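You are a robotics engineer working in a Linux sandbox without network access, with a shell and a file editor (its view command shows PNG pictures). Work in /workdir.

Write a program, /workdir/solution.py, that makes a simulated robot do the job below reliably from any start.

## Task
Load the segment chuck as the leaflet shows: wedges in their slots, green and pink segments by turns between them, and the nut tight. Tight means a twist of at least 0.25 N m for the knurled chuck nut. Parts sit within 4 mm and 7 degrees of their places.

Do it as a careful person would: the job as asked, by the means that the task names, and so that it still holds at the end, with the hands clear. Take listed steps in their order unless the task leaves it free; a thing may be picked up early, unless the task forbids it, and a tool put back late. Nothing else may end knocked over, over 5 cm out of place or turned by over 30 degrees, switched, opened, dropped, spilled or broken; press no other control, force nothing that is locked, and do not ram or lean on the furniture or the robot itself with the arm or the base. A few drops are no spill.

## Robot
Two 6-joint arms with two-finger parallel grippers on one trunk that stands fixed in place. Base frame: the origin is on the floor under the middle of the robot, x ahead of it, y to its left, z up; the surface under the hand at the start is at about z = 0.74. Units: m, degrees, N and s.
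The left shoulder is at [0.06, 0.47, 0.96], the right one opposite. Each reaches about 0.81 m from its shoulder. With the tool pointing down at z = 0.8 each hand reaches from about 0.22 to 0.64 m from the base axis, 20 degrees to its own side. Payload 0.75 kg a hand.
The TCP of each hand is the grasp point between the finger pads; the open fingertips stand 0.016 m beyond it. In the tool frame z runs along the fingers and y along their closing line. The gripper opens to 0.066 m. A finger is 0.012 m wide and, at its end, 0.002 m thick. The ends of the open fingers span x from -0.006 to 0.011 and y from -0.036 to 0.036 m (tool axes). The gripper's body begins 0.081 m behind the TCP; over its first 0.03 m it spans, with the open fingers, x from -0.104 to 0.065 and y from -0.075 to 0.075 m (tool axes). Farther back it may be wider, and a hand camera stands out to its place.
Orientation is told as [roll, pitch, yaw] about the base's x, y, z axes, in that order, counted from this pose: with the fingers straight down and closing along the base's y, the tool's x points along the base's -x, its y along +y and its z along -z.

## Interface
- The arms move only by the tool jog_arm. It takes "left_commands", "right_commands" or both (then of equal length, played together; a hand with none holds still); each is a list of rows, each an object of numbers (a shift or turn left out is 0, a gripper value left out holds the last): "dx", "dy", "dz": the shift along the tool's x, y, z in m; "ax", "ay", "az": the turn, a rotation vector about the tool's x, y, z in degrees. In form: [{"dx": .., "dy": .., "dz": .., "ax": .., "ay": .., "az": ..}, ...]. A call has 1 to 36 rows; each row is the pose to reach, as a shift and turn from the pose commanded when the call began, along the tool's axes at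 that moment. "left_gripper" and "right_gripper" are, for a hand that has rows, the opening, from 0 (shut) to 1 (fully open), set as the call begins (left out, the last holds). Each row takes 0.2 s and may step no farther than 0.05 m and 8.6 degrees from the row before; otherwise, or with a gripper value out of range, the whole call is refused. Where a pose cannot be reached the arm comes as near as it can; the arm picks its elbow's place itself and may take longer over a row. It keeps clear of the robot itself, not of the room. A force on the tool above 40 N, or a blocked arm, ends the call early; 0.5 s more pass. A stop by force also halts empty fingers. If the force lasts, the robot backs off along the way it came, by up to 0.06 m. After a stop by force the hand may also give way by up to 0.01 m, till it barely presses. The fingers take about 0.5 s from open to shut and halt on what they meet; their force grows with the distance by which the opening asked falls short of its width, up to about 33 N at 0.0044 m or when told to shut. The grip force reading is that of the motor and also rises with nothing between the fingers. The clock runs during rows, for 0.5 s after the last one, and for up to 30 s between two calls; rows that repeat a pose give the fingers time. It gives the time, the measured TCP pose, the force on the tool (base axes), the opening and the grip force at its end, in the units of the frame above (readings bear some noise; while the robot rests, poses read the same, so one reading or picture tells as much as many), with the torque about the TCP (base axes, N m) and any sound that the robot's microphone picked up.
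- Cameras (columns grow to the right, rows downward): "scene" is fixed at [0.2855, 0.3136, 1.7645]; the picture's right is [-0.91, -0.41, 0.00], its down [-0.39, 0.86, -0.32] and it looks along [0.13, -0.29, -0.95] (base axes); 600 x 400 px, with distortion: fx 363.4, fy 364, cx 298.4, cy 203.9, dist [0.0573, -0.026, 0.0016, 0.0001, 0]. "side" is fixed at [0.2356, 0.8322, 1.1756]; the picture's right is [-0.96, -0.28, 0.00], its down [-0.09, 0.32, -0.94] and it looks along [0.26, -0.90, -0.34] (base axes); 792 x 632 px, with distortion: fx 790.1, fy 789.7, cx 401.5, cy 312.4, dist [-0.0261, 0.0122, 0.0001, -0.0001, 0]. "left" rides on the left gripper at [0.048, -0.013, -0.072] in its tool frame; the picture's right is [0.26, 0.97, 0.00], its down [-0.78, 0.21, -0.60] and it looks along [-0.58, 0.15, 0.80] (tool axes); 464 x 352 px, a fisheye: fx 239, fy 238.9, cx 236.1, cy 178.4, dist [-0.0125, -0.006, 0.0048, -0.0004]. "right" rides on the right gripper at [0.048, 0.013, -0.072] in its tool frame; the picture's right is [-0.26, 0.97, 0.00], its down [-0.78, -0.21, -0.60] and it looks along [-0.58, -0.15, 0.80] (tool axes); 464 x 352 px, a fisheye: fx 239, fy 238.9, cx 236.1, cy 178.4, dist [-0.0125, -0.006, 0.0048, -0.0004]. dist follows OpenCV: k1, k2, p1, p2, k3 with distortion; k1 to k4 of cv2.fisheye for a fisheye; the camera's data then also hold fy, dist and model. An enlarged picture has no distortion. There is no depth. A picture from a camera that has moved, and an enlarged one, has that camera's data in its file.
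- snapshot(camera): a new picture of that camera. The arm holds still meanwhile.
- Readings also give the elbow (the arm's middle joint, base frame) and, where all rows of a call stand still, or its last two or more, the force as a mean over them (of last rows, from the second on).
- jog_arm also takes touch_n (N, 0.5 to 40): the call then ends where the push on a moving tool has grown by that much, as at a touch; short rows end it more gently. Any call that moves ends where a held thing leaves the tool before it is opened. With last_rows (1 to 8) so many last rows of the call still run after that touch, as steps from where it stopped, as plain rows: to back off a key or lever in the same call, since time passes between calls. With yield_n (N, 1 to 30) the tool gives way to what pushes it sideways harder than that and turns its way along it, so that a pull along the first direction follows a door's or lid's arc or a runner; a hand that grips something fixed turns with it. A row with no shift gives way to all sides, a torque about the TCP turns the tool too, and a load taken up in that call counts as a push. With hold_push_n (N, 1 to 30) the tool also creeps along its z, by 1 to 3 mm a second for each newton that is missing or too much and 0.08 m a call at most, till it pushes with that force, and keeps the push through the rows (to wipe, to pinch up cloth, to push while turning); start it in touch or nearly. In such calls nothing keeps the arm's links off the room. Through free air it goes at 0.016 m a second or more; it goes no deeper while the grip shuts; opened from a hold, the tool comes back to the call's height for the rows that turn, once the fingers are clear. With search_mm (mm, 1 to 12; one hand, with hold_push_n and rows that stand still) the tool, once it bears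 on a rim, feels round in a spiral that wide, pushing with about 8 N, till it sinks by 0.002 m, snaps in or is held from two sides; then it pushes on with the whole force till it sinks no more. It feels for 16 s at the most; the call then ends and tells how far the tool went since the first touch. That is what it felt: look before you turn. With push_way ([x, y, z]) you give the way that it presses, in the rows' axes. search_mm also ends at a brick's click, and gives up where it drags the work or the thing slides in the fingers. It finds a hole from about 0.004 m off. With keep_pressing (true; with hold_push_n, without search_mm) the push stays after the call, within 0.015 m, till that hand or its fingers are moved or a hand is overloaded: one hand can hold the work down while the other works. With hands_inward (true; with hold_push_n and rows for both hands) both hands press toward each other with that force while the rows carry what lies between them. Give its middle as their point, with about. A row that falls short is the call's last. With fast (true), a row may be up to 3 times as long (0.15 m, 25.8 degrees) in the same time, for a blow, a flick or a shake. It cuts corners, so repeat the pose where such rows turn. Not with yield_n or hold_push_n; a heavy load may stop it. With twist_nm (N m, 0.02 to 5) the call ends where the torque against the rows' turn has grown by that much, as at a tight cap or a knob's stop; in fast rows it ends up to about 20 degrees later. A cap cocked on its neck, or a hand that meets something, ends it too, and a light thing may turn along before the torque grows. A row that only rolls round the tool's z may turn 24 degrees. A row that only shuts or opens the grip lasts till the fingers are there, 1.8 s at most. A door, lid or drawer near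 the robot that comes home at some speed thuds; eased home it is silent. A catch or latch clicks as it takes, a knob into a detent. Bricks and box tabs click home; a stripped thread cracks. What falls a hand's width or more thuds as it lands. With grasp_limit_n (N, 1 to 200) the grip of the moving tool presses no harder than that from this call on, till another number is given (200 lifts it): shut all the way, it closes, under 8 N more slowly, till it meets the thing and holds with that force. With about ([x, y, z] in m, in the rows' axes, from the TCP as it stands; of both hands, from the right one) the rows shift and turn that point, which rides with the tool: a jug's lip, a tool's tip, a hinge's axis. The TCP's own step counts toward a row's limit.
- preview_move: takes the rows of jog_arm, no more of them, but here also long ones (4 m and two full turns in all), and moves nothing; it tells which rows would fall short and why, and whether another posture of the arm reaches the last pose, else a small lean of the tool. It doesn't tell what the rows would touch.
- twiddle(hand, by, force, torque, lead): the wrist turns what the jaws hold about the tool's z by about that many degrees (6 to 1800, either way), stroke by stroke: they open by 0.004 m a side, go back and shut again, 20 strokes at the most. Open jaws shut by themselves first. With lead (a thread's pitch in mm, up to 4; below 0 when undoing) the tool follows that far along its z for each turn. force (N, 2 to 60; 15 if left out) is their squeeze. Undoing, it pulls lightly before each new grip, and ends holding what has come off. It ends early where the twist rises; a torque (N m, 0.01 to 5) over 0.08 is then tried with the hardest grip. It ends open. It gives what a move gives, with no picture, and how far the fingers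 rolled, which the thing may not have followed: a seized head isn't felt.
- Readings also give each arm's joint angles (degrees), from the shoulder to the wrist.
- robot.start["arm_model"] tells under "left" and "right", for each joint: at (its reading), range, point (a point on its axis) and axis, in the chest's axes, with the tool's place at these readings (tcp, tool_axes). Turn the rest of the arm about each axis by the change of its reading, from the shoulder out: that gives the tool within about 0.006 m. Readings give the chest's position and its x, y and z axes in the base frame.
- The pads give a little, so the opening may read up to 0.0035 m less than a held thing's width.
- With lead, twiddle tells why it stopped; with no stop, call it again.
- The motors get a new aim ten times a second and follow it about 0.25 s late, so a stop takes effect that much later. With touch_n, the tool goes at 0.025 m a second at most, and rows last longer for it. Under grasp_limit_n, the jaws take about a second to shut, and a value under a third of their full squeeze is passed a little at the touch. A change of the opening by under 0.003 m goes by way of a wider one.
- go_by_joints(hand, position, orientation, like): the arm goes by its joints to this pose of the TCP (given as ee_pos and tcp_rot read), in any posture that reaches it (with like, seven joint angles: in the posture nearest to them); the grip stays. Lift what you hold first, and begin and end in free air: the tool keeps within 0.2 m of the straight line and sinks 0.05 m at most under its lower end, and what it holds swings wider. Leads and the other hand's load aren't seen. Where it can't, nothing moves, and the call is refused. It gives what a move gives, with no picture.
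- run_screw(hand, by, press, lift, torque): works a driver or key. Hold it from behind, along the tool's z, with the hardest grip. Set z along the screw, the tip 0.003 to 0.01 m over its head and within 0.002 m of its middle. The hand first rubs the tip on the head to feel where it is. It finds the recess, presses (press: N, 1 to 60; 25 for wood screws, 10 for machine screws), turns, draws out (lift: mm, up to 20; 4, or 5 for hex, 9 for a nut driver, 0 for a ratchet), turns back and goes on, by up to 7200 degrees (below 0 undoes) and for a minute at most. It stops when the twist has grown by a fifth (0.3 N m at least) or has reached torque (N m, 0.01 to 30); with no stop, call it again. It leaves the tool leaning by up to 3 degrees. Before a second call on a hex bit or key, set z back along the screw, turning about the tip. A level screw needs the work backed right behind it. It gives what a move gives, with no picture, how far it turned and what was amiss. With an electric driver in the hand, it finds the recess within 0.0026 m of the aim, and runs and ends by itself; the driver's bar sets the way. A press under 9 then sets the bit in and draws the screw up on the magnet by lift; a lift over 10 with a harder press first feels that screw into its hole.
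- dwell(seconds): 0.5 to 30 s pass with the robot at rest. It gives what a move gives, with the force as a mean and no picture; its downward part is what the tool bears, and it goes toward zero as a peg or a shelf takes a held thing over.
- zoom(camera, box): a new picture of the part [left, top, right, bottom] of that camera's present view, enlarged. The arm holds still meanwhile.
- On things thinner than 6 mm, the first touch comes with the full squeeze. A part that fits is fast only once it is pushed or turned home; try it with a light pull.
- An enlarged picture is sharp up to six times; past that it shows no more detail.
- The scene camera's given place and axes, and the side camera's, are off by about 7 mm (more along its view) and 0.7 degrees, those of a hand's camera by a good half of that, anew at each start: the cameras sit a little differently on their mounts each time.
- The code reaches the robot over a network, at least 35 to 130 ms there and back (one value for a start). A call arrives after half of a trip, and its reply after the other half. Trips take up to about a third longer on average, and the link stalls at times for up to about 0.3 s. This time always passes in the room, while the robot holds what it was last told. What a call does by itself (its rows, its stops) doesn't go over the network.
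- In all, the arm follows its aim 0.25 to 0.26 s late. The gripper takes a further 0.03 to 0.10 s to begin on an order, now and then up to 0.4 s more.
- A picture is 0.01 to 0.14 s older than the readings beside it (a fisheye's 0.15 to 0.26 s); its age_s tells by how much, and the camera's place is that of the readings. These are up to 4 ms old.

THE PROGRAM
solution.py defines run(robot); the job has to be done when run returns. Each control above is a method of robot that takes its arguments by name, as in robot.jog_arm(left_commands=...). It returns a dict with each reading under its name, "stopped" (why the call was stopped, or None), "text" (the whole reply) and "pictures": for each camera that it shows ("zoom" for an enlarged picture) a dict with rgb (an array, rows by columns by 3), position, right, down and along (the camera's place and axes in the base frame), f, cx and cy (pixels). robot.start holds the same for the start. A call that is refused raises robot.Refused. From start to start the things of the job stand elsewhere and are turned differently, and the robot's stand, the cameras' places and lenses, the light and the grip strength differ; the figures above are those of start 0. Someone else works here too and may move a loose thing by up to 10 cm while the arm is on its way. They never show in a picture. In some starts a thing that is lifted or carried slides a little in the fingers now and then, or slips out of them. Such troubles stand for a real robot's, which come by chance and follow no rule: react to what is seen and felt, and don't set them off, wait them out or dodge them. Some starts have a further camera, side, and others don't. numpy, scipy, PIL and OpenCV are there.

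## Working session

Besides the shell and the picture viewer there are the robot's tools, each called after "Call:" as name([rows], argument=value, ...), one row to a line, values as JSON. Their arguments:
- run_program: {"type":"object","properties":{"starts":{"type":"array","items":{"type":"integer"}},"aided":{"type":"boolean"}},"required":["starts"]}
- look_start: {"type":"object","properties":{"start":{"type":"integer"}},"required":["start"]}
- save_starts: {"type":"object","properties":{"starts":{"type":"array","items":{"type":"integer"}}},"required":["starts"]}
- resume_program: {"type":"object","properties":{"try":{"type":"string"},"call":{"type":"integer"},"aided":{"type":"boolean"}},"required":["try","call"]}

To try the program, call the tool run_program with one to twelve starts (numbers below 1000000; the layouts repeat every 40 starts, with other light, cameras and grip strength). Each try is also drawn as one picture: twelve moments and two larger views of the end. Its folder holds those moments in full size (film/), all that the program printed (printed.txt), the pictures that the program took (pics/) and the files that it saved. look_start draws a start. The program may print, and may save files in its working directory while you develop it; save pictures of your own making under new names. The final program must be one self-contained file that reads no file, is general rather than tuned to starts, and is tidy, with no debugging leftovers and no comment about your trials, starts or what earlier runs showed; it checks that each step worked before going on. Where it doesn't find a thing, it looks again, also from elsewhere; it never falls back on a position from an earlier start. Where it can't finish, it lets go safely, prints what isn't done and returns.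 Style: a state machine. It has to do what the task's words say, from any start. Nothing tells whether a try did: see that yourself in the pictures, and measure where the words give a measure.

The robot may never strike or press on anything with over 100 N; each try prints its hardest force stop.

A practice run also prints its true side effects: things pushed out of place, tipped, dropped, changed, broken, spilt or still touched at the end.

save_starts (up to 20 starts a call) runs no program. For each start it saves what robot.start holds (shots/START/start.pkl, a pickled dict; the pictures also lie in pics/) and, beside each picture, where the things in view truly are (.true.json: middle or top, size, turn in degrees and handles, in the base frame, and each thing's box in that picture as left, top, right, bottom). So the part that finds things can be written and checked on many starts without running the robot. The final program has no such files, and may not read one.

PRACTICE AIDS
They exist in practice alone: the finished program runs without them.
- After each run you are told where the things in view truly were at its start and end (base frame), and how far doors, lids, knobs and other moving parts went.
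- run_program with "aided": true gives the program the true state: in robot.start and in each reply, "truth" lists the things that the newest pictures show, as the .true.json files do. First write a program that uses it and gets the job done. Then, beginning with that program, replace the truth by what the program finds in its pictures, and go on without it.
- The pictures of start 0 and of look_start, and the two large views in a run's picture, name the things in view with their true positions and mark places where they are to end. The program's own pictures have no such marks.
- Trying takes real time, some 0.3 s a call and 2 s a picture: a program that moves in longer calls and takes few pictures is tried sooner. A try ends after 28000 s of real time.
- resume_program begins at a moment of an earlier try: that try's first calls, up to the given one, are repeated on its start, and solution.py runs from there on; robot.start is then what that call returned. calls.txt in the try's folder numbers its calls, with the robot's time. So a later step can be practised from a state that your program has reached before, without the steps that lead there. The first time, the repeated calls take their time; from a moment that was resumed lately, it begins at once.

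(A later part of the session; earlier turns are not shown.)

```bash
cd /workdir && cat src/d_kin.py src/e_arm.py src/f_bench.py
```

```text
# ---------------------------------------------------------------- kinematics

class Chain:
    """An arm's six joints. Angles are in radians, signed so that both arms share one formula."""

    def __init__(self, model, chest):
        self.signs = np.where([1, 0, 0, 1, 0, 1], np.sign(model["axis"][0][2]), 1)
        points = np.array(model["point"]) + chest
        self.shoulder = points[1]
        upper = points[3] - points[1]
        self.upper = norm(upper)
        forward = np.cross(model["axis"][1], UP)
        self.bend = np.arctan2(upper @ forward, upper[2]) - model["at"][1] * DEG
        self.fore = norm(points[5] - points[3])
        self.hand = norm(np.array(model["tcp"]) + chest - points[5])
        self.limits = np.sort(np.delete(model["range"], 2, 0) * self.signs[:, None], 1) * DEG

    def forward(self, q, with_axes=False):
        y = np.array([0.0, 1.0, 0.0])
        base = rot(UP * q[0])
        elbow = self.shoulder + base @ rot(y * (q[1] + self.bend)) @ UP * self.upper
        fore = base @ rot(y * (q[1] + q[2]))
        wrist = elbow + fore[:, 2] * self.fore
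        rolled = fore @ rot(UP * q[3])
        R = rolled @ rot(y * q[4]) @ rot(UP * q[5])
        T = pose(wrist + R[:, 2] * self.hand, R)
        if not with_axes:
            return T
        axes = np.array([UP, base[:, 1], base[:, 1], fore[:, 2], rolled[:, 1], R[:, 2]])
        return T, axes, np.array([self.shoulder, self.shoulder, elbow, wrist, wrist, wrist])

    def jacobian(self, q):
        """The tool's step (see nudged) for each joint's turn."""
        T, axes, points = self.forward(q, True)
        return np.r_[T[:3, :3].T @ np.cross(axes, T[:3, 3] - points).T, T[:3, :3].T @ axes.T]

    def solve(self, T):
        """Joint angles for tool poses (..., 4, 4), elbow up, and the stretch that is left at the elbow (m)."""
        arm = T[..., :3, 3] - self.hand * T[..., :3, 2] - self.shoulder
        q0 = np.arctan2(arm[..., 1], arm[..., 0])
        length = norm(arm)
        slack = self.upper + self.fore - length
        length = np.minimum(length, self.upper + self.fore - 1e-5)
        slope = np.arctan2(norm(arm[..., :2]), arm[..., 2])
        square = self.upper ** 2 - self.fore ** 2
        upper = slope - np.arccos(np.clip((length ** 2 + square) / (2 * length * self.upper), -1, 1))
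        fore = slope + np.arccos(np.clip((length ** 2 - square) / (2 * length * self.fore), -1, 1))
        out = heading(q0)
        c, s = np.cos(fore)[..., None], np.sin(fore)[..., None]
        W = np.stack([c * out - s * UP, heading(q0 + np.pi / 2), s * out + c * UP], -2) @ T[..., :3, :3]
        q = np.stack([q0, upper - self.bend, fore - upper + self.bend, np.arctan2(W[..., 1, 2], W[..., 0, 2]),
                      np.arccos(np.clip(W[..., 2, 2], -1, 1)), np.arctan2(W[..., 2, 1], -W[..., 2, 0])], -1)
        return q, slack


# ---------------------------------------------------------------- arms

class Trouble(Exception):
    """A step did not go as it should."""


OPEN = 0.066
PLAY = np.array([0.19, 0.64, 0.30, 0.05, 0.05, 0.18]) * DEG   # half the lead that friction takes up
PLAY_PER_REACH = np.array([0, 0.53, 0, 0, 0, 0]) * DEG         # for each metre beyond the first half
PLAY_PER_WEIGHT = np.array([0.03, 0.09, 0, 0, 0, 0]) * DEG     # for each newton that is carried
WEIGHT = {"wedge": 2.2, "green": 2.6, "pink": 2.6, "plate": 2.1, "collar": 0.1, "nut": 1.5}
TOUCH = 3.8                                                    # an empty hand that reads more, upward, bears on something
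MOST_SAG = 2.5 * DEG
LEAST_TURN = np.array([0.04, 0.05, 0.05, 0, 0, 0.1]) * DEG     # a joint with less to do is left at rest
SCATTER = 0.12 * DEG                                           # of where a joint comes to rest
STIFFNESS = np.array([80.0, 260.0, 220.0, 75.0, 140.0, 30.0])  # N m a radian
STEADY_ERRORS = np.r_[np.full(6, 2.2 * DEG), 12 * MM, 12 * MM, 2 * MM]
POSTURE_ERRORS = np.r_[np.full(3, 1.6 * MM), np.full(3, 0.5 * DEG)]
SLOW, FAST = 0.018, 0.04                                       # the longest steps of a row
EASE_IN, EASE_OUT = (0.2, 0.5, 0.8), (0.06, 0.12, 0.25, 0.45, 0.7)
STAND = (0.205, 0.85)                                          # x and z below which the robot's stand is in the way
HAND_CORNERS = np.array([(x, side * y, z) for side in (-1, 1) for x, y, z in
                         ((0, 35, 16), (25, 79, -75), (-25, 79, -75), (71, 30, -66), (-115, 28, -98))]) * MM
ROW_KEYS = ("dx", "dy", "dz", "ax", "ay", "az")


def eased(length):
    """Shares of a way, one a row, that would take so many rows at full speed."""
    for count in itertools.count(1):
        speeds = np.minimum(np.r_[EASE_IN, np.ones(count)][:count], np.r_[EASE_OUT, np.ones(count)][count - 1::-1])
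        if speeds.sum() >= length:
            return np.cumsum(speeds) / speeds.sum()


class Arm:
    """One arm: it learns from its camera how far its readings are off, and leads each joint by its friction."""

    def __init__(self, robot, side):
        self.robot, self.side = robot, side
        self.chain = Chain(robot.start["arm_model"][side], robot.start["chest position"])
        self.errors = np.zeros(15)       # joint offsets, shift of the base, step of the tool in this posture
        self.doubt = np.diag(np.r_[STEADY_ERRORS, POSTURE_ERRORS] ** 2)
        self.load = None                 # the held body, in the tool frame
        self.hold = None                 # its pose as it was gripped, or after it last slid
        self.glimpse = None              # its pose as the last picture alone showed it
        self.q = None
        self.read(robot.start)
        self.command = self.q
        self.sag = np.zeros(6)           # the command's lead at which friction bears nothing
        self.sag_doubt = np.full(6, DEG ** 2)
        self.way = np.zeros(6)           # how each joint was last driven
        self.parked = False
        self.shut = False
        view = View(robot.start["pictures"][side])
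        self.mount = find_mount(view, inverse(self.chain.forward(self.q)) @ view.told, self.gap).camera

    def read(self, reply):
        R = Rotation.from_euler("xyz", reply[self.side + "_tcp_rot"], degrees=True).as_matrix() * (-1, 1, -1)
        q = self.chain.solve(pose(reply[self.side + "_ee_pos"], R))[0]
        if self.q is not None:
            keep = np.r_[np.ones(9), np.full(6, np.exp(-norm(q - self.q) / (50 * DEG)))]
            self.errors *= keep
            self.doubt *= np.outer(keep, keep)
            self.doubt[9:, 9:] += np.diag(POSTURE_ERRORS ** 2) * (1 - keep[-1] ** 2)
        self.q, self.gap, self.force = q, reply[self.side + "_finger_gap"], np.array(reply[self.side + "_force"])
        self.twist = -R[:, 2] @ reply[self.side + "_moment"]

    def carry(self, body):
        self.load = body.at(inverse(self.tool) @ body.T)
        self.hold, self.glimpse = self.load.T, None

    @property
    def weight(self):
        return WEIGHT[self.load.kind] if self.load else 0.0

    @property
    def play(self):
        reach = norm((self.tool[:3, 3] - self.chain.shoulder)[:2])
        return PLAY + PLAY_PER_REACH * (reach - 0.5) + PLAY_PER_WEIGHT * self.weight

    @property
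    def bears(self):
        return self.force[2] > TOUCH - self.weight

    def true_pose(self, q):
        return shifted(nudged(self.chain.forward(q + self.errors[:6]), self.errors[9:]), self.errors[6:9])

    @property
    def tool(self):
        return self.true_pose(self.q)

    @property
    def camera(self):
        return self.tool @ self.mount

    def solve(self, tools):
        """Joint readings at which the tool truly has these poses, and the stretch that is left."""
        q, slack = self.chain.solve(shifted(tools, -self.errors[6:9]) @ inverse(nudged(pose(), self.errors[9:])))
        return q - self.errors[:6], slack

    def strain(self, tools):
        """How near these poses are to the arm's limits or its stand: small is easy, infinite is beyond them."""
        q, slack = self.solve(tools)
        room = np.minimum(q - self.chain.limits[:, 0], self.chain.limits[:, 1] - q) / DEG
        room = np.min([room[..., 1] - 1, room[..., 5] - 5, q[..., 4] / DEG - 12, room[..., [0, 2, 3, 4]].min(-1) - 3], 0)
        corners = tools[..., (0, 2), :3] @ HAND_CORNERS.T + (tools[..., (0, 2), 3] - STAND)[..., None]
        room = np.minimum(room, corners.max(-2).min(-1) / (2 * MM))
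        return np.where((room > 0) & (slack > 4 * MM), 6 * np.exp(-abs(room) / 4) + 0.05 / abs(slack), np.inf)

    # -- what the camera teaches

    def camera_slopes(self):
        R, p = self.mount[:3, :3], self.mount[:3, 3]
        to_camera = np.block([[R.T, R.T @ np.cross(np.eye(3), p).T], [np.zeros((3, 3)), R.T]])
        return to_camera @ np.c_[self.chain.jacobian(self.q + self.errors[:6]),
                                 np.r_[self.tool[:3, :3].T, np.zeros((3, 3))], np.eye(6)]

    def camera_spread(self):
        slopes = self.camera_slopes()
        return np.linalg.cholesky(slopes @ self.doubt @ slopes.T)

    def learn(self, fit):
        slopes = self.camera_slopes()
        before = slopes @ self.doubt @ slopes.T
        gain = self.doubt @ slopes.T @ np.linalg.inv(before)
        self.doubt -= gain @ (before - fit.covariance) @ gain.T
        self.doubt[9:, 9:] += np.diag((0.4 * POSTURE_ERRORS) ** 2)
        for _ in range(2):
            self.errors += gain @ difference(self.camera, fit.camera)

    def picture(self):
        return View(self.robot.snapshot(camera=self.side)["pictures"][self.side],
                    finger_bodies(inverse(self.mount), self.gap))

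    # -- moving

    def send(self, commands, gap=None):
        """Runs the motors through these joint angles; a gap is set as they start."""
        fingers = {} if gap is None else {self.side + "_gripper": float(np.clip(gap / OPEN, 0, 1))}
        self.shut = self.shut if gap is None else gap == 0
        while len(commands):
            start = self.chain.forward(self.command)
            steps = [np.zeros(6)]
            while len(commands) and len(steps) <= 36 and norm(steps[-1][3:]) < 140 * DEG:
                jump = difference(start, self.chain.forward(commands[0])) - steps[-1]
                share = 1 / max(1, np.ceil(norm(jump[:3]) / 0.049), np.ceil(norm(jump[3:]) / (8.4 * DEG)))
                self.command = self.command + (commands[0] - self.command) * share
                steps.append(difference(start, self.chain.forward(self.command)).round(9))
                commands = commands[1:] if share == 1 else commands
            rows = [dict(zip(ROW_KEYS, map(float, np.r_[step[:3], step[3:] / DEG]))) for step in steps[1:]]
            reply = self.robot.jog_arm(**{self.side + "_commands": rows}, **fingers)
            self.read(reply)
            fingers = {}
            if reply["stopped"] or "out of reach" in reply["text"]:
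                self.forget_command()
            if reply["stopped"]:
                raise Trouble(f"the {self.side} arm {reply['stopped']}")

    def forget_command(self):
        """For when the robot has set the motors' aim by itself."""
        self.command, self.way = self.q + self.sag, np.zeros(6)
        self.sag_doubt[:] = DEG ** 2

    def follow(self, path, gap=None, lead=0):
        """Moves the joints through these readings, each led by its friction in the way that it turns."""
        commands, last, play = [], self.q, self.play
        self.way = np.zeros(6)
        for q in path:
            turns = abs(q - last) > LEAST_TURN
            self.way = np.where(turns, np.sign(q - last), self.way)
            last = np.where(turns, q, last)
            commands.append(np.clip(q + self.sag + play * self.way + lead, *self.chain.limits.T))
        self.sag_doubt += (0.04 * DEG) ** 2 + (0.03 * norm(path[-1] - self.q)) ** 2
        self.parked = False
        self.send(commands, gap)

    def hang_free(self):
        """Learns the sag from where the joints came to rest, with nothing but friction holding them back."""
        lead, play = self.command - self.q, self.play
        gain = abs(self.way) * self.sag_doubt / (self.sag_doubt + SCATTER ** 2)
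        self.sag += gain * (lead - play * self.way - self.sag)
        self.sag = np.clip(self.sag, lead - play - 2 * SCATTER, lead + play + 2 * SCATTER)
        self.sag_doubt *= 1 - gain
        astray = np.where(abs(self.sag) > MOST_SAG, self.sag, 0)
        self.command, self.sag = self.command - astray, self.sag - astray

    def relax(self):
        """Takes the push off the tool without moving it."""
        self.send(np.linspace(self.command, self.q + self.sag, 4)[1:])

    def within_reach(self, T):
        """The pose, drawn toward the shoulder as far as it is too distant."""
        inward = unit((self.chain.shoulder - T[:3, 3]) * (1, 1, 0))
        for _ in range(4):
            T = shifted(T, inward * max(0, 4 * MM - self.solve(T)[1]))
        return T

    def line(self, start, goal, stride):
        """Joint readings along a straight line, easing in and out."""
        a, b = (self.solve(self.within_reach(T))[0] for T in (start, goal))
        samples = [self.true_pose(q) for q in np.linspace(a, b, 7)]
        turn = sum(norm(difference(A, B)[3:]) for A, B in zip(samples, samples[1:]))
        way = goal[:3, 3] - start[:3, 3]
        poses = [pose(start[:3, 3] + way * share, self.true_pose(a + (b - a) * share)[:3, :3])
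                 for share in eased(max(norm(way) / stride, turn / (7 * DEG)))]
        return [self.solve(self.within_reach(T))[0] for T in poses]

    def path(self, goals, stride):
        return [q for start, goal in zip([self.tool, *goals], goals) for q in self.line(start, goal, stride)]

    def move(self, *goals, stride=SLOW, gap=None):
        """Goes through free air by way of these poses."""
        self.follow(self.path(goals, stride), gap)
        self.hang_free()

    def miss(self, goal, point=(0, 0, 0)):
        """How far the tool's point is from its goal; heights count by half and a degree counts as a millimetre."""
        shift = (apply(goal, point) - apply(self.tool, point)) * (1, 1, 0.5)
        return max(norm(shift), norm(difference(self.tool, goal)[3:]) / DEG * MM)

    def settle(self, goal, tolerance, point=(0, 0, 0), tries=2):
        for _ in range(tries):
            if self.miss(goal, point) > tolerance:
                self.move(goal)

    def sink(self, goal, enough=1.5 * MM):
        """Goes down to a pose, unless it comes to bear on something before; gives the height that is left."""
        aim = goal
        for _ in range(3):
            self.follow(self.path([aim], SLOW))
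            left = (self.tool - goal)[2, 3]
            if self.bears:
                break
            self.hang_free()
            if left < enough:
                break
            aim = shifted(goal, -UP * left / 2)
        return left

    def grip(self, gap):
        self.send([self.command], gap)
        self.sag_doubt += (0.5 * DEG) ** 2

    def roll(self, angle, step, twist=None):
        """Turns the last joint alone; tells whether the given twist has stopped it."""
        rows = [{"az": float(angle * share / DEG)} for share in eased(abs(angle) / step)]
        reply = self.robot.jog_arm(**{self.side + "_commands": rows}, **({"twist_nm": twist} if twist else {}))
        self.read(reply)
        self.command = self.command + np.eye(6)[5] * angle
        if reply["stopped"]:
            self.forget_command()
            if "torque grew" not in reply["stopped"]:
                raise Trouble(f"the {self.side} arm {reply['stopped']}")
        return bool(reply["stopped"])


# ---------------------------------------------------------------- the bench and the hand on it

ORDER = ["wedge"] * 6 + ["green"] * 3 + ["pink"] * 3 + ["plate", "collar", "nut"]
ROUND = ("plate", "collar", "nut")
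WEDGE_TOP = FLOOR + HEIGHT["wedge"]
HUB_TOP = WEDGE_TOP + HEIGHT["plate"]
COLLAR_TOP = HUB_TOP + HEIGHT["collar"]
LEVELS = {"plate": WEDGE_TOP, "collar": HUB_TOP, "nut": COLLAR_TOP}

# A place has a pose in the chuck's frame and a way in. The part's foot is first held at the height "hover",
# then lowered to "gate", both at the radial offset "aside" where it has more room, and only there brought over
# its place. On its way down from there it passes ledges on which it may catch.
Place = namedtuple("Place", "pose aside hover gate ledges")


def round_pose(radius, angle):
    return pose(heading(angle) * radius + UP * FLOOR, rot(UP * angle))


PLACES = {("slot", k): Place(round_pose(0.0643, k * 60 * DEG), -0.004, 0.047, 0.0325, [STAR_TOP]) for k in range(6)}
PLACES.update({("pocket", k): Place(round_pose(0.0784, (k + 0.5) * 60 * DEG), 0.004, 0.056, 0.042,
                                    [RIM_TOP - MM, STAR_TOP]) for k in range(6)})
PLACES.update({(kind, 0): Place(pose(UP * z), 0.0, 0.110, 0.099, [STUD_TOP - MM]) for kind, z in LEVELS.items()})


class Bench:
    """What is known of the table and of the things on it."""

    def __init__(self):
        self.chuck = None
        self.leaflet = None
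        self.edge = None      # x of the table's near edge
        self.loose = []
        self.seated = {}
        self.lane = []        # the chuck along the way that it is to be slid
        self.mishaps = []     # tool poses at which something has gone wrong

    def bodies(self, without=None):
        return [body for body in [self.chuck, *self.seated.values(), *self.loose] if body and body is not without]

    def obstacles(self, without=None):
        return self.bodies(without) + [self.leaflet] * bool(self.leaflet)

    def missing(self):
        return Counter(ORDER) - Counter(body.kind for body in self.bodies())

    def stands_free(self, part):
        """Whether a part stands upright on the table."""
        beside = not self.chuck or norm((part.middle - self.chuck.middle)[:2]) > CHUCK_RADIUS + 0.005
        return beside and part.T[2, 2] > np.cos(8 * DEG) and part.T[2, 3] < TABLE_Z + 0.008

    def add(self, part):
        place = self.chuck and self.place_of(part)
        if place:
            self.seated[place] = part
        else:
            self.loose.append(part)

    def move_chuck(self, T):
        """Puts the chuck, and what it holds, at a pose, unless it is about there."""
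        if not self.chuck:
            self.chuck = Body("chuck", T)
        step = difference(self.chuck.T, T)
        if norm(step[:3]) > 2.5 * MM or norm(step[3:]) > 2 * DEG:
            motion = T @ inverse(self.chuck.T)
            for body in [self.chuck, *self.seated.values()]:
                body.T = motion @ body.T

    def place_pose(self, place):
        """The pose of a part in its place; a segment's is midway between the wedges as they lie."""
        T = self.chuck.T @ PLACES[place].pose
        beside = [self.seated.get(("slot", (place[1] + n) % 6)) for n in (0, 1)]
        if place[0] == "pocket" and all(beside):
            offsets = [difference(self.place_pose(("slot", (place[1] + n) % 6)), wedge.T)
                       for n, wedge in enumerate(beside)]
            T = T @ pose((0, np.mean([step[1] + 0.012 * step[5] for step in offsets]), 0))
        return T

    def place_of(self, part):
        """The place that a part sits in, if any."""
        places = [place for place, body in self.seated.items() if body is part] or self.free_places(part.kind)
        for place in places:
            step = difference(self.chuck.T @ PLACES[place].pose @ pose(part.shape.middle),
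                              part.T @ pose(part.shape.middle))
            if part.kind == "nut":
                step[2] -= np.clip(step[2], 0, STUD_TOP - COLLAR_TOP)
            tilt = np.arccos(min(part.T[2, 2], 1)) if part.kind in ROUND else norm(step[3:])
            if norm(step[:3]) < 3.5 * MM and tilt < 5 * DEG:
                return place
        return None

    def next_kind(self):
        missing = list(ORDER)
        for body in self.seated.values():
            missing.remove(body.kind)
        return missing[0] if missing else None

    def free_places(self, kind):
        if kind in ROUND:
            return [(kind, 0)]
        if kind == "wedge":
            return [("slot", k) for k in range(6) if ("slot", k) not in self.seated]
        taken = [(k, body.kind) for (name, k), body in self.seated.items() if name == "pocket"]
        return [("pocket", k) for k in range(6) if ("pocket", k) not in self.seated
                and all(((k - other) % 2 == 0) == (kind == colour) for other, colour in taken)]

    def shyness(self, tools):
        """A cost for tool poses that are like those at which something has gone wrong."""
        return sum(5 * np.exp(-norm(tools[:, :3, 3] - T[:3, 3]) / 0.02 - norm(tools[:, :3, 2] - T[:3, 2]) / 0.25)
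                   for T in self.mishaps)

    def room(self, points, without=None):
        """Each point's distance from the nearest thing or edge of the table."""
        gaps = [body.distance(points) for body in self.obstacles(without) + self.lane]
        return np.min(gaps + [points[:, 0] - self.edge], 0)


def box_points(x, y, z):
    """Points on the lower face and the sides of a box in the tool frame."""
    axes = [np.linspace(a, b, int((b - a) / 0.013) + 2) for a, b in (x, y, z)]
    points = np.array(list(itertools.product(*axes)))
    return points[np.isin(points[:, 0], x) | np.isin(points[:, 1], y) | (points[:, 2] == z[1])]


HAND_BODY = np.concatenate([box_points((-0.025, 0.025), (-0.079, 0.079), (-0.100, -0.075)),
                            box_points((-0.040, 0.024), (-0.033, 0.033), (-0.190, -0.110)),
                            box_points((-0.115, -0.045), (-0.028, 0.028), (-0.120, -0.098)),
                            box_points((0.040, 0.071), (-0.030, 0.030), (-0.090, -0.066))])


def finger_points(side):
    outlines = [finger_outline(side, rise * MM) for rise in (0, 3, 6, 10, 15, 21, 28, 36, 44, 52, 60)]
    middles = [(outline + np.roll(outline, 1, 0)) / 2 for outline in outlines]
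    root = box_points((-0.030, 0.031), (0.004, 0.036), (-0.070, -0.044)) * (1, side, 1)
    return np.concatenate(outlines + middles + [root])


FINGER_POINTS = {side: finger_points(side) for side in (-1, 1)}


def hand_points(gap):
    return np.concatenate([FINGER_POINTS[side] + (0, side * gap / 2, 0) for side in (-1, 1)] + [HAND_BODY])


def clearance(tools, points, obstacles, enough=0.04):
    """For each tool pose, how far these points of the tool stay from the obstacles, and from the table."""
    placed = np.einsum("nij,pj->npi", tools[:, :3, :3], points) + tools[:, None, :3, 3]
    gaps = np.full(placed.shape[:2], enough)
    for body in obstacles:
        near = norm(placed - body.middle) < body.shape.radius + enough
        near &= placed[..., 2] < apply(body.T, body.shape.corners)[:, 2].max() + enough
        if near.any():
            gaps[near] = np.minimum(gaps[near], body.distance(placed[near]))
    return gaps.min(1), placed[..., 2].min(1) - TABLE_Z
```

```bash
cd /workdir && cat src/g_look.py src/h_plan.py
```

```text
# ---------------------------------------------------------------- looking with a hand's camera

SEEN = 0.45        # the share of a body's edges that must be found for it to count as seen
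SMALL = ("wedge", "collar", "nut")
CLOSE_IN, WIDE_IN = (3.5, 3, 2.5, 2.5), (9, 7, 5, 3.5, 2.5, 2.5)
LOOSE_SPREAD = spread((4 * MM, 4 * MM, 0.3 * MM), (0.3 * DEG, 0.3 * DEG, 5 * DEG))
SEATED_SPREAD = spread((0.5 * MM, 0.5 * MM, 0.2 * MM), (0.2 * DEG, 0.2 * DEG, 0.7 * DEG))
LET_GO_SPREAD = spread((1.5 * MM, 1.5 * MM, 1.0 * MM), (DEG, DEG, 2 * DEG))
NUT_SPREAD = spread((0.3 * MM, 0.3 * MM, 1.5 * MM), (0.3 * DEG, 0.3 * DEG, 0))


def total(fit):
    return fit.support @ fit.counts


def measure_load(arm, bench, view):
    """Finds how the held part sits in the fingers, and gives the share of its edges that was found.

    A picture tells a small part's tilt less well than the grip did, so that tilt is kept until the part slides.
    """
    back = inverse(arm.mount)
    others = [body.at(inverse(arm.camera) @ body.T) for body in bench.bodies()]
    last = arm.hold if arm.glimpse is None else arm.glimpse
    pad = apply(inverse(last), PAD)

    def fit_from(T, reaches):
        return fit_edges(view, pose(), FIXED, [arm.load.at(T)], [spread(1.5 * MM, 3 * DEG, pad)], others, reaches)

    best = max((fit_from(back @ last, reaches) for reaches in (CLOSE_IN, WIDE_IN)), key=lambda fit: fit.support[0])
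    if best.support[0] < 0.7:
        for angle in np.array([0, -7, 7, -15, 15, -25, 25]) * DEG:
            T = back @ pose(PAD, rot(Y * angle)) @ pose(-PAD) @ last
            shifts = grid((0.012, 0.002, 0.016), 0.002) @ back[:3, :3].T
            start = inverse(search_shift(view, pose(), [arm.load.at(T)], others, shifts, 2.0)[0]) @ T
            best = max(best, fit_from(start, STEP_DOWN), key=lambda fit: fit.support[0])
    if best.support[0] > SEEN:
        seen = arm.mount @ best.bodies[0].T
        slid = max(norm(apply(seen, pad) - PAD) / MM, norm(difference(last, seen)[3:]) / (1.3 * DEG))
        if slid > (4 if arm.glimpse is None else 1.3):
            arm.hold = seen @ inverse(last) @ arm.hold
        arm.glimpse = seen
        if arm.load.kind in SMALL:
            room = spread(0.8 * MM, np.array([0.8, 0.35, 1.0]) * DEG, pad, arm.hold[:3, :3].T)
            seen = arm.mount @ fit_edges(view, pose(), FIXED, best.bodies, [room], others, CLOSE_IN,
                                         [pose(), back @ arm.hold]).bodies[0].T
        arm.load = arm.load.at(seen)
    return best.support[0]


def leeway(bench, body, focus):
    """The spread of a body's pose."""
    if body is bench.chuck:
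        return FIXED
    if body in bench.loose:
        return LOOSE_SPREAD if bench.stands_free(body) else spread(1.5 * MM, 1.5 * DEG, body.shape.middle)
    return NUT_SPREAD if body.kind == "nut" else LET_GO_SPREAD if body is focus else SEATED_SPREAD


def look(arm, bench, focus=None, view=None):
    """Learns from one picture where the hand and the focus truly are; tells whether they showed as expected."""
    view = view or arm.picture()
    if arm.load:
        if measure_load(arm, bench, view) < SEEN:
            return False
        view.riders.append(arm.load.at(inverse(arm.mount) @ arm.load.T))
    camera, room = arm.camera, arm.camera_spread()
    bodies = [body for body in bench.bodies() if body is focus or norm(body.middle - camera[:3, 3]) < 0.4
              and view.shows(view.project(apply(inverse(camera) @ body.T, body.shape.corners)), 0).any()]
    if not bodies:
        return False
    spreads = [leeway(bench, body, focus) for body in bodies]
    distance = norm((focus or bodies[0]).middle - camera[:3, 3])
    width = 3 * norm(room[:2] + distance * np.array([room[4], -room[3]])).max() + (7 if focus in bench.loose else 3) * MM
    shifts = grid((width, width, 0), width / 10) @ camera[:3, :3].T
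    anchors = [camera] + [body.T for body in bodies]
    starts = search_shift(view, camera, bodies, [], shifts, 2.0, 1 if width < 0.016 else 3)
    fit = max((fit_edges(view, start, room, bodies, spreads, reaches=WIDE_IN, anchors=anchors)
               for start in [camera] + starts), key=total)
    seen = (fit.support > SEEN) & (fit.counts >= 8)
    if fit.counts[seen].sum() < 0.4 * fit.counts.sum() or not seen.any():
        return False
    proof = [body is focus or focus is bench.chuck and body not in bench.loose for body in bodies]
    if focus and fit.counts[seen & proof].sum() <= 0.5 * fit.counts[proof].sum():
        return False
    arm.learn(fit)
    for body, found, good, count in zip(bodies, fit.bodies, seen, fit.counts):
        if good and body is not bench.chuck and (body is focus or count >= 40 and body not in bench.loose):
            body.T = found.T
    return True


# ---------------------------------------------------------------- planning

PAD = np.array([0.003, 0.0, 0.013])     # the point of the tool that goes to a grip's contact point
SEGMENT_GRIPS = [(X, 0.026, [(0, 0, 66, 0), (0, 0, 56, 0.6), (0, 9, 66, 1), (0, -9, 66, 1), (0, 0, 42, 2)]),
                 (Y, 0.064, [(6, 0, 66, 9), (2, 0, 45, 9)])]
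AROUND = [heading(np.array(angle * DEG)) for angle in range(0, 180, 15)]

# For each kind: closing axis, width along it, and contact points (mm) with what each costs.
GRIPS = {
    "wedge": [(Y, 0.022, [(3, 0, 18.5, 0), (3, 0, 22, 0.4), (-6, 0, 21, 1.5), (12, 0, 21, 1.5), (3, 0, 12, 0.3)]),
              (X, 0.051, [(0, 0, 14, 2), (0, 0, 20, 2.2)])],
    "green": SEGMENT_GRIPS,
    "pink": SEGMENT_GRIPS,
    "plate": [(axis, 0.038, [(0, 0, 14, 0), (0, 0, 17, 0.3)]) for axis in AROUND],
    "collar": [(axis, 0.030, [(0, 0, 4.8, 0), (0, 0, 6.3, 0.5), (0, 0, 7.5, 1)]) for axis in AROUND],
    "nut": [(axis, 0.0424, [(0, 0, 9, 0)]) for axis in AROUND],
    "chuck": [(axis, 0.008, [(*axis[:2] * radius, 26, 0) for radius in (96, -96)]) for axis in AROUND],
}
SKEWS = [(yaw, tilt) for yaw in (-24, -12, 0, 12, 24) for tilt in (-20, -10, 0, 10, 20) if yaw or tilt]
MOST_LEAN = 56 * DEG
RELAY_COST = 9.0
NEAREST = 0.345                         # a hand that pulls the chuck nearer would meet the robot's stand

Grasps = namedtuple("Grasps", "tools widths costs contacts")
Pick = namedtuple("Pick", "cost arm part tool width place")


@lru_cache(None)
def all_grasps(kind):
    """Tool poses in the part's frame."""
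    found = []
    pad = PAD * (0, 0, 1) if kind == "nut" else PAD
    for axis, width, contacts in GRIPS[kind]:
        for (*contact, cost), angle, flip in itertools.product(contacts, np.arange(0, 360, 8) * DEG, (1, -1)):
            z = rot(axis * angle) @ -UP
            R = np.c_[np.cross(axis * flip, z), axis * flip, z]
            found.append((pose(np.array(contact) * MM - R @ pad, R), width, cost, np.array(contact) * MM))
    return Grasps(*map(np.array, zip(*found)))


def subset(grasps, keep):
    return Grasps(*(column[keep] for column in grasps))


def grasps_from_above(kind, T):
    """The grasps of a part at this pose that come from above and close about level."""
    grasps = all_grasps(kind)
    heights = T[2, :3] @ grasps.tools[:, :3, :3]
    return subset(grasps, (heights[:, 2] < -np.cos(MOST_LEAN)) & (abs(heights[:, 1]) < 0.6))


def skewed(grasps, T):
    """Grasps a little askew to the part's faces; they reach farther but only serve to fetch it nearer."""
    grasps = subset(grasps, (grasps.costs < 0.5) & (grasps.widths < 0.03))
    found = []
    for (tool, width, cost, contact), (yaw, tilt) in itertools.product(zip(*grasps), SKEWS):
        R = rot(T[2, :3] * yaw * DEG) @ rot(np.cross(T[2, :3], tool[:3, 1]) * tilt * DEG)
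        found.append((pose(contact - R @ contact, R) @ tool, width + 0.012, 4 + (abs(yaw) + abs(tilt)) / 4, contact))
    return [Grasps(*map(np.array, zip(*found)))] if found else []


def squared(kind, hold):
    """A hold after the fingers have turned the part's faces square to them."""
    if kind in ROUND:
        return hold
    closing = hold[:3, 1]
    axis = max((X, -X, Y, -Y), key=lambda axis: axis @ closing)
    R = Rotation.align_vectors([axis], [closing])[0].as_matrix()
    return pose(apply(hold, PAD) - R @ hold[:3, :3] @ PAD, R @ hold[:3, :3])


def effort(arm, tools):
    """The cost of these tool poses for the arm, obstacles aside."""
    lean = np.arccos(np.clip(-tools[..., 2, 2], -1, 1))
    return arm.strain(tools) + np.where(lean < MOST_LEAN + 8 * DEG, (lean / (28 * DEG)) ** 2, np.inf)


def opening(width):
    return np.minimum(width + 0.018, OPEN)


def with_crowding(costs, tools, gaps, obstacles, own=None):
    """The costs, raised where the hand would come close to something."""
    costs = costs.copy()
    gaps = np.broadcast_to(gaps, costs.shape)
    for gap in np.unique(gaps):
        test = np.isfinite(costs) & (gaps == gap)
        if test.any():
            points = hand_points(gap)
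            free, height = clearance(tools[test], points, obstacles, 0.02)
            fits = (free > 1.5 * MM) & (height > 1.2 * MM)
            if own is not None:
                fits &= clearance(tools[test], points, [own], 0.002)[0] > 0.5 * MM
            costs[test] += np.where(fits, 3 * np.exp(-abs(free) / (4 * MM)), np.inf)
    return costs


def taking_costs(bench, arm, part, grasps):
    tools = part.T @ grasps.tools
    return with_crowding(grasps.costs + effort(arm, tools) + bench.shyness(tools), tools, opening(grasps.widths),
                         bench.obstacles(part), part)


def place_poses(bench, place):
    """The poses that a part may have at the place."""
    T = bench.place_pose(place)
    turns = np.arange(0, 360, 15) * DEG if place[0] in ROUND else [0]
    return np.array([T @ pose(R=rot(UP * turn)) for turn in turns])


def seating_costs(bench, arm, place, holds, widths):
    """For each hold (tool pose in the part's frame), the least cost of seating, and the part's pose for it."""
    poses = place_poses(bench, place)
    tools = poses[:, None] @ holds
    rise = PLACES[place].hover - PLACES[place].pose[2, 3]
    costs = effort(arm, tools) + arm.strain(shifted(tools, UP * rise))
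    if place[0] == "nut":
        costs += np.where(tools[..., 2, 2] < -np.cos(4 * DEG), 1 + arm.solve(tools)[0][..., 5] / np.pi, np.inf) * 3
    best = costs.argmin(0), np.arange(len(holds))
    obstacles = [] if place[0] in ROUND else bench.obstacles()
    return with_crowding(costs[best], tools[best], widths + 0.008, obstacles), poses[best[0]]


def staging_poses(bench, kind, without=None):
    """Upright poses on free stretches of the table, and a cost for being cramped."""
    spots = grid((0.21, 0.42, 0), 0.03) + (0.45, 0, TABLE_Z + 0.01)
    room = bench.room(spots, without) - norm(SHAPES[kind].corners[:, :2]).max()
    yaws = [0] if kind in ROUND else np.arange(0, 360, 20) * DEG
    found = [(flat_pose(x, y, yaw), 3 * np.exp(-free / 0.025))
             for (x, y, _), free in zip(spots, room) if free > 0.022 for yaw in yaws]
    return map(np.array, zip(*found))


def staging_values(bench, arms, kind, without=None):
    """Staging poses, and for each what it would cost to bring a part from there into the chuck."""
    poses, cramp = staging_poses(bench, kind, without)
    if bench.lane:
        far = np.min([norm(poses[:, :2, 3] - arm.chain.shoulder[:2]) for arm in arms], 0)
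        return poses, cramp + (np.maximum(abs(far - 0.4) - 0.06, 0) / 0.05) ** 2
    grasps = grasps_from_above(kind, pose())
    values = 40 + 100 * norm(poses[:, :2, 3] - bench.chuck.T[:2, 3])
    for arm in arms:
        onward = grasps.costs + np.min([seating_costs(bench, arm, place, grasps.tools, grasps.widths)[0]
                                        for place in bench.free_places(kind)], 0)
        best = [i for i in np.argsort(onward)[:60] if np.isfinite(onward[i])]
        if best:
            values = np.minimum(values, (effort(arm, poses[:, None] @ grasps.tools[best]) + onward[best]).min(1))
    return poses, values + cramp


def best_staging(bench, arm, poses, values, hold, width, without=None):
    """The cost of the best staging pose for a part in this hold, and that pose."""
    costs = values + effort(arm, poses @ hold) + bench.shyness(poses @ hold)
    near = np.argsort(costs)[:25]
    costs = with_crowding(costs[near], poses[near] @ hold, width + 0.012, bench.obstacles(without))
    return costs.min(), poses[near[costs.argmin()]]


def cheapest(picks):
    return min((pick for pick in picks if pick and np.isfinite(pick.cost)), key=lambda pick: pick.cost, default=None)


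def direct_picks(bench, arms, parts, places):
    """The cheapest pick for each pair of a part and a place."""
    picks = {}
    upright = grasps_from_above(parts[0].kind, pose())
    for arm in arms:
        seating = [seating_costs(bench, arm, place, upright.tools, upright.widths)[0] for place in places]
        useful = np.isfinite(seating).any(0)
        if not useful.any():
            continue
        grasps = subset(upright, useful)
        for i, part in enumerate(parts):
            level = abs(grasps.tools[:, :3, 1] @ part.T[2, :3]) < 0.3
            taking = np.where(level, taking_costs(bench, arm, part, grasps), np.inf)
            for j, place in enumerate(places):
                costs = taking + seating[j][useful]
                best = costs.argmin()
                if costs[best] < (picks[i, j].cost if (i, j) in picks else np.inf):
                    picks[i, j] = Pick(costs[best], arm, part, grasps.tools[best], grasps.widths[best], place)
    return picks


def relay_pick(bench, arms, part):
    """The cheapest pick that brings the part to a better spot on the table."""
    poses, values = staging_values(bench, arms, part.kind, part)
    square = grasps_from_above(part.kind, part.T)
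    found = []
    for grasps in [square] + skewed(square, part.T):
        grasps = subset(grasps, grasps.tools[:, 2, 2] < -np.cos(MOST_LEAN + 8 * DEG))
        for arm in arms:
            taking = taking_costs(bench, arm, part, grasps)
            for i in np.argsort(taking)[:24]:
                if np.isfinite(taking[i]):
                    hold = squared(part.kind, grasps.tools[i])
                    onward = best_staging(bench, arm, poses, values, hold, grasps.widths[i], part)[0]
                    found.append(Pick(taking[i] + onward + RELAY_COST, arm, part, grasps.tools[i],
                                      grasps.widths[i], None))
        if any(pick.cost < 30 for pick in found):
            break
    return cheapest(found)


def stray_pick(bench, arms, part):
    """The same for a part that has fallen; one that is alike at both ends may be stood on either."""
    poses = [part.T]
    if part.kind not in ("plate", "nut"):
        poses.append(part.T @ pose(UP * HEIGHT[part.kind], rot(X * np.pi)))
    found = []
    for T in poses:
        part.T = T
        found.append((relay_pick(bench, arms, part), T))
    pick, part.T = min(found, key=lambda option: option[0].cost if option[0] else np.inf)
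    return pick


def plan_pick(bench, arms, kind):
    """The next pick: parts are matched to places so that few need to be set down on the way."""
    parts = [part for part in bench.loose if part.kind == kind and bench.stands_free(part)]
    if not parts:
        return None
    places = bench.free_places(kind)
    picks = direct_picks(bench, arms, parts, places)
    costs = np.full((len(parts), len(places)), 2 * RELAY_COST)
    for pair, pick in picks.items():
        costs[pair] = min(pick.cost, costs[pair])
    choices = [slice(0, 6, 2), slice(1, 6, 2)] if kind == "green" and len(places) == 6 else [slice(None)]
    matches = [list(zip(rows, np.arange(len(places))[choice][columns]))
               for choice in choices for rows, columns in [linear_sum_assignment(costs[:, choice])]]
    pair = min(min(matches, key=lambda match: sum(costs[p] for p in match)), key=lambda p: costs[p])
    options = [picks.get(pair)]
    if costs[pair] >= 1.5 * RELAY_COST:
        options += list(picks.values()) + [relay_pick(bench, arms, part) for part in parts]
    return cheapest(options)


def plan_drag(bench, arms):
    """Where to slide the empty chuck so that both arms reach into it, and the parts that are in the way."""
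    here = bench.chuck.T[:3, 3]
    spots = here + grid((0.32, 0.24, 0), 0.01)
    spots = spots[spots[:, 0] > min(max(bench.edge + CHUCK_RADIUS, NEAREST), here[0] - MM)]
    far = np.array([norm((spots - arm.chain.shoulder)[:, :2]) for arm in arms])
    costs = (np.maximum(far - 0.53, 0) ** 2).sum(0) / 0.05 ** 2 + 3 * norm(spots - here)
    lanes = here + (spots - here) * np.linspace(0.08, 1, 12)[:, None, None]
    gaps = np.array([norm(lanes[..., None, :2] - apply(part.T, part.shape.corners)[::2, :2]).min(-1)
                     for part in bench.loose]) - CHUCK_RADIUS
    blocked = gaps.min(1) < 0.014
    costs += np.where(blocked, 2.5, 3 * np.exp(-abs(gaps[:, -1]) / 0.012)).sum(0)
    costs += np.where(bench.leaflet.distance(spots + UP * 0.005) > CHUCK_RADIUS + 0.02, 0, np.inf)
    best = costs.argmin()
    if norm(spots[best] - here) < 0.025:
        return None, []
    return spots[best], [part for part, in_way in zip(bench.loose, blocked[:, best]) if in_way]


def drag_pick(bench, arms, spot):
    """The grasp of the rim, on its leading side, that serves both where the chuck stands and where it is to go."""
    chuck = bench.chuck
    way = spot - chuck.T[:3, 3]
    grasps = grasps_from_above("chuck", chuck.T)
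    ahead = unit(grasps.contacts * (1, 1, 0)) @ (unit(way) @ chuck.T[:3, :3])
    grasps, ahead = subset(grasps, ahead > 0.9), ahead[ahead > 0.9]
    picks = []
    for arm in arms:
        lever = np.cross(chuck.T[:3, 3] - arm.chain.shoulder, unit(way))[2]
        costs = taking_costs(bench, arm, chuck, grasps) + 40 * (1 - ahead) + (lever / 0.25) ** 2
        for share in (0.5, 1):
            tools = shifted(chuck.T, way * share) @ grasps.tools
            costs = with_crowding(costs + arm.strain(tools), tools, opening(0.008), bench.obstacles(chuck))
        picks.append(Pick(costs.min(), arm, chuck, grasps.tools[costs.argmin()], 0.008, None))
    return cheapest(picks)


def route(arm, bench, goal):
    """Poses that lead up and across to over the goal. An empty hand passes over all things, a part goes low."""
    start = arm.tool
    points = hand_points(arm.gap)
    if arm.load:
        points = np.r_[points, apply(arm.load.T, arm.load.shape.edges[::3, :3])]
    lowest = TABLE_Z + (0.02 if arm.load else 0.118)
    floors = [T[2, 3] + max(0, lowest - apply(T, points)[:, 2].min()) for T in (start, goal)]
    found = []
    for rise in np.arange(0, 0.2, 0.015):
        ends = [shifted(T, UP * (max(floor, min(floors) + rise) - T[2, 3])) for T, floor in zip((start, goal), floors)]
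        across = np.array([arm.true_pose(q) for q in arm.line(*ends, 0.02)])
        free, low = clearance(across, points, bench.obstacles(), 0.02)
        found.append((min(free.min(), low.min()), ends))
        if found[-1][0] > 0.014:
            break
    above, over = max(found, key=lambda option: option[0])[1]
    return [above, over] if above[2, 3] > start[2, 3] + MM else [over]
```

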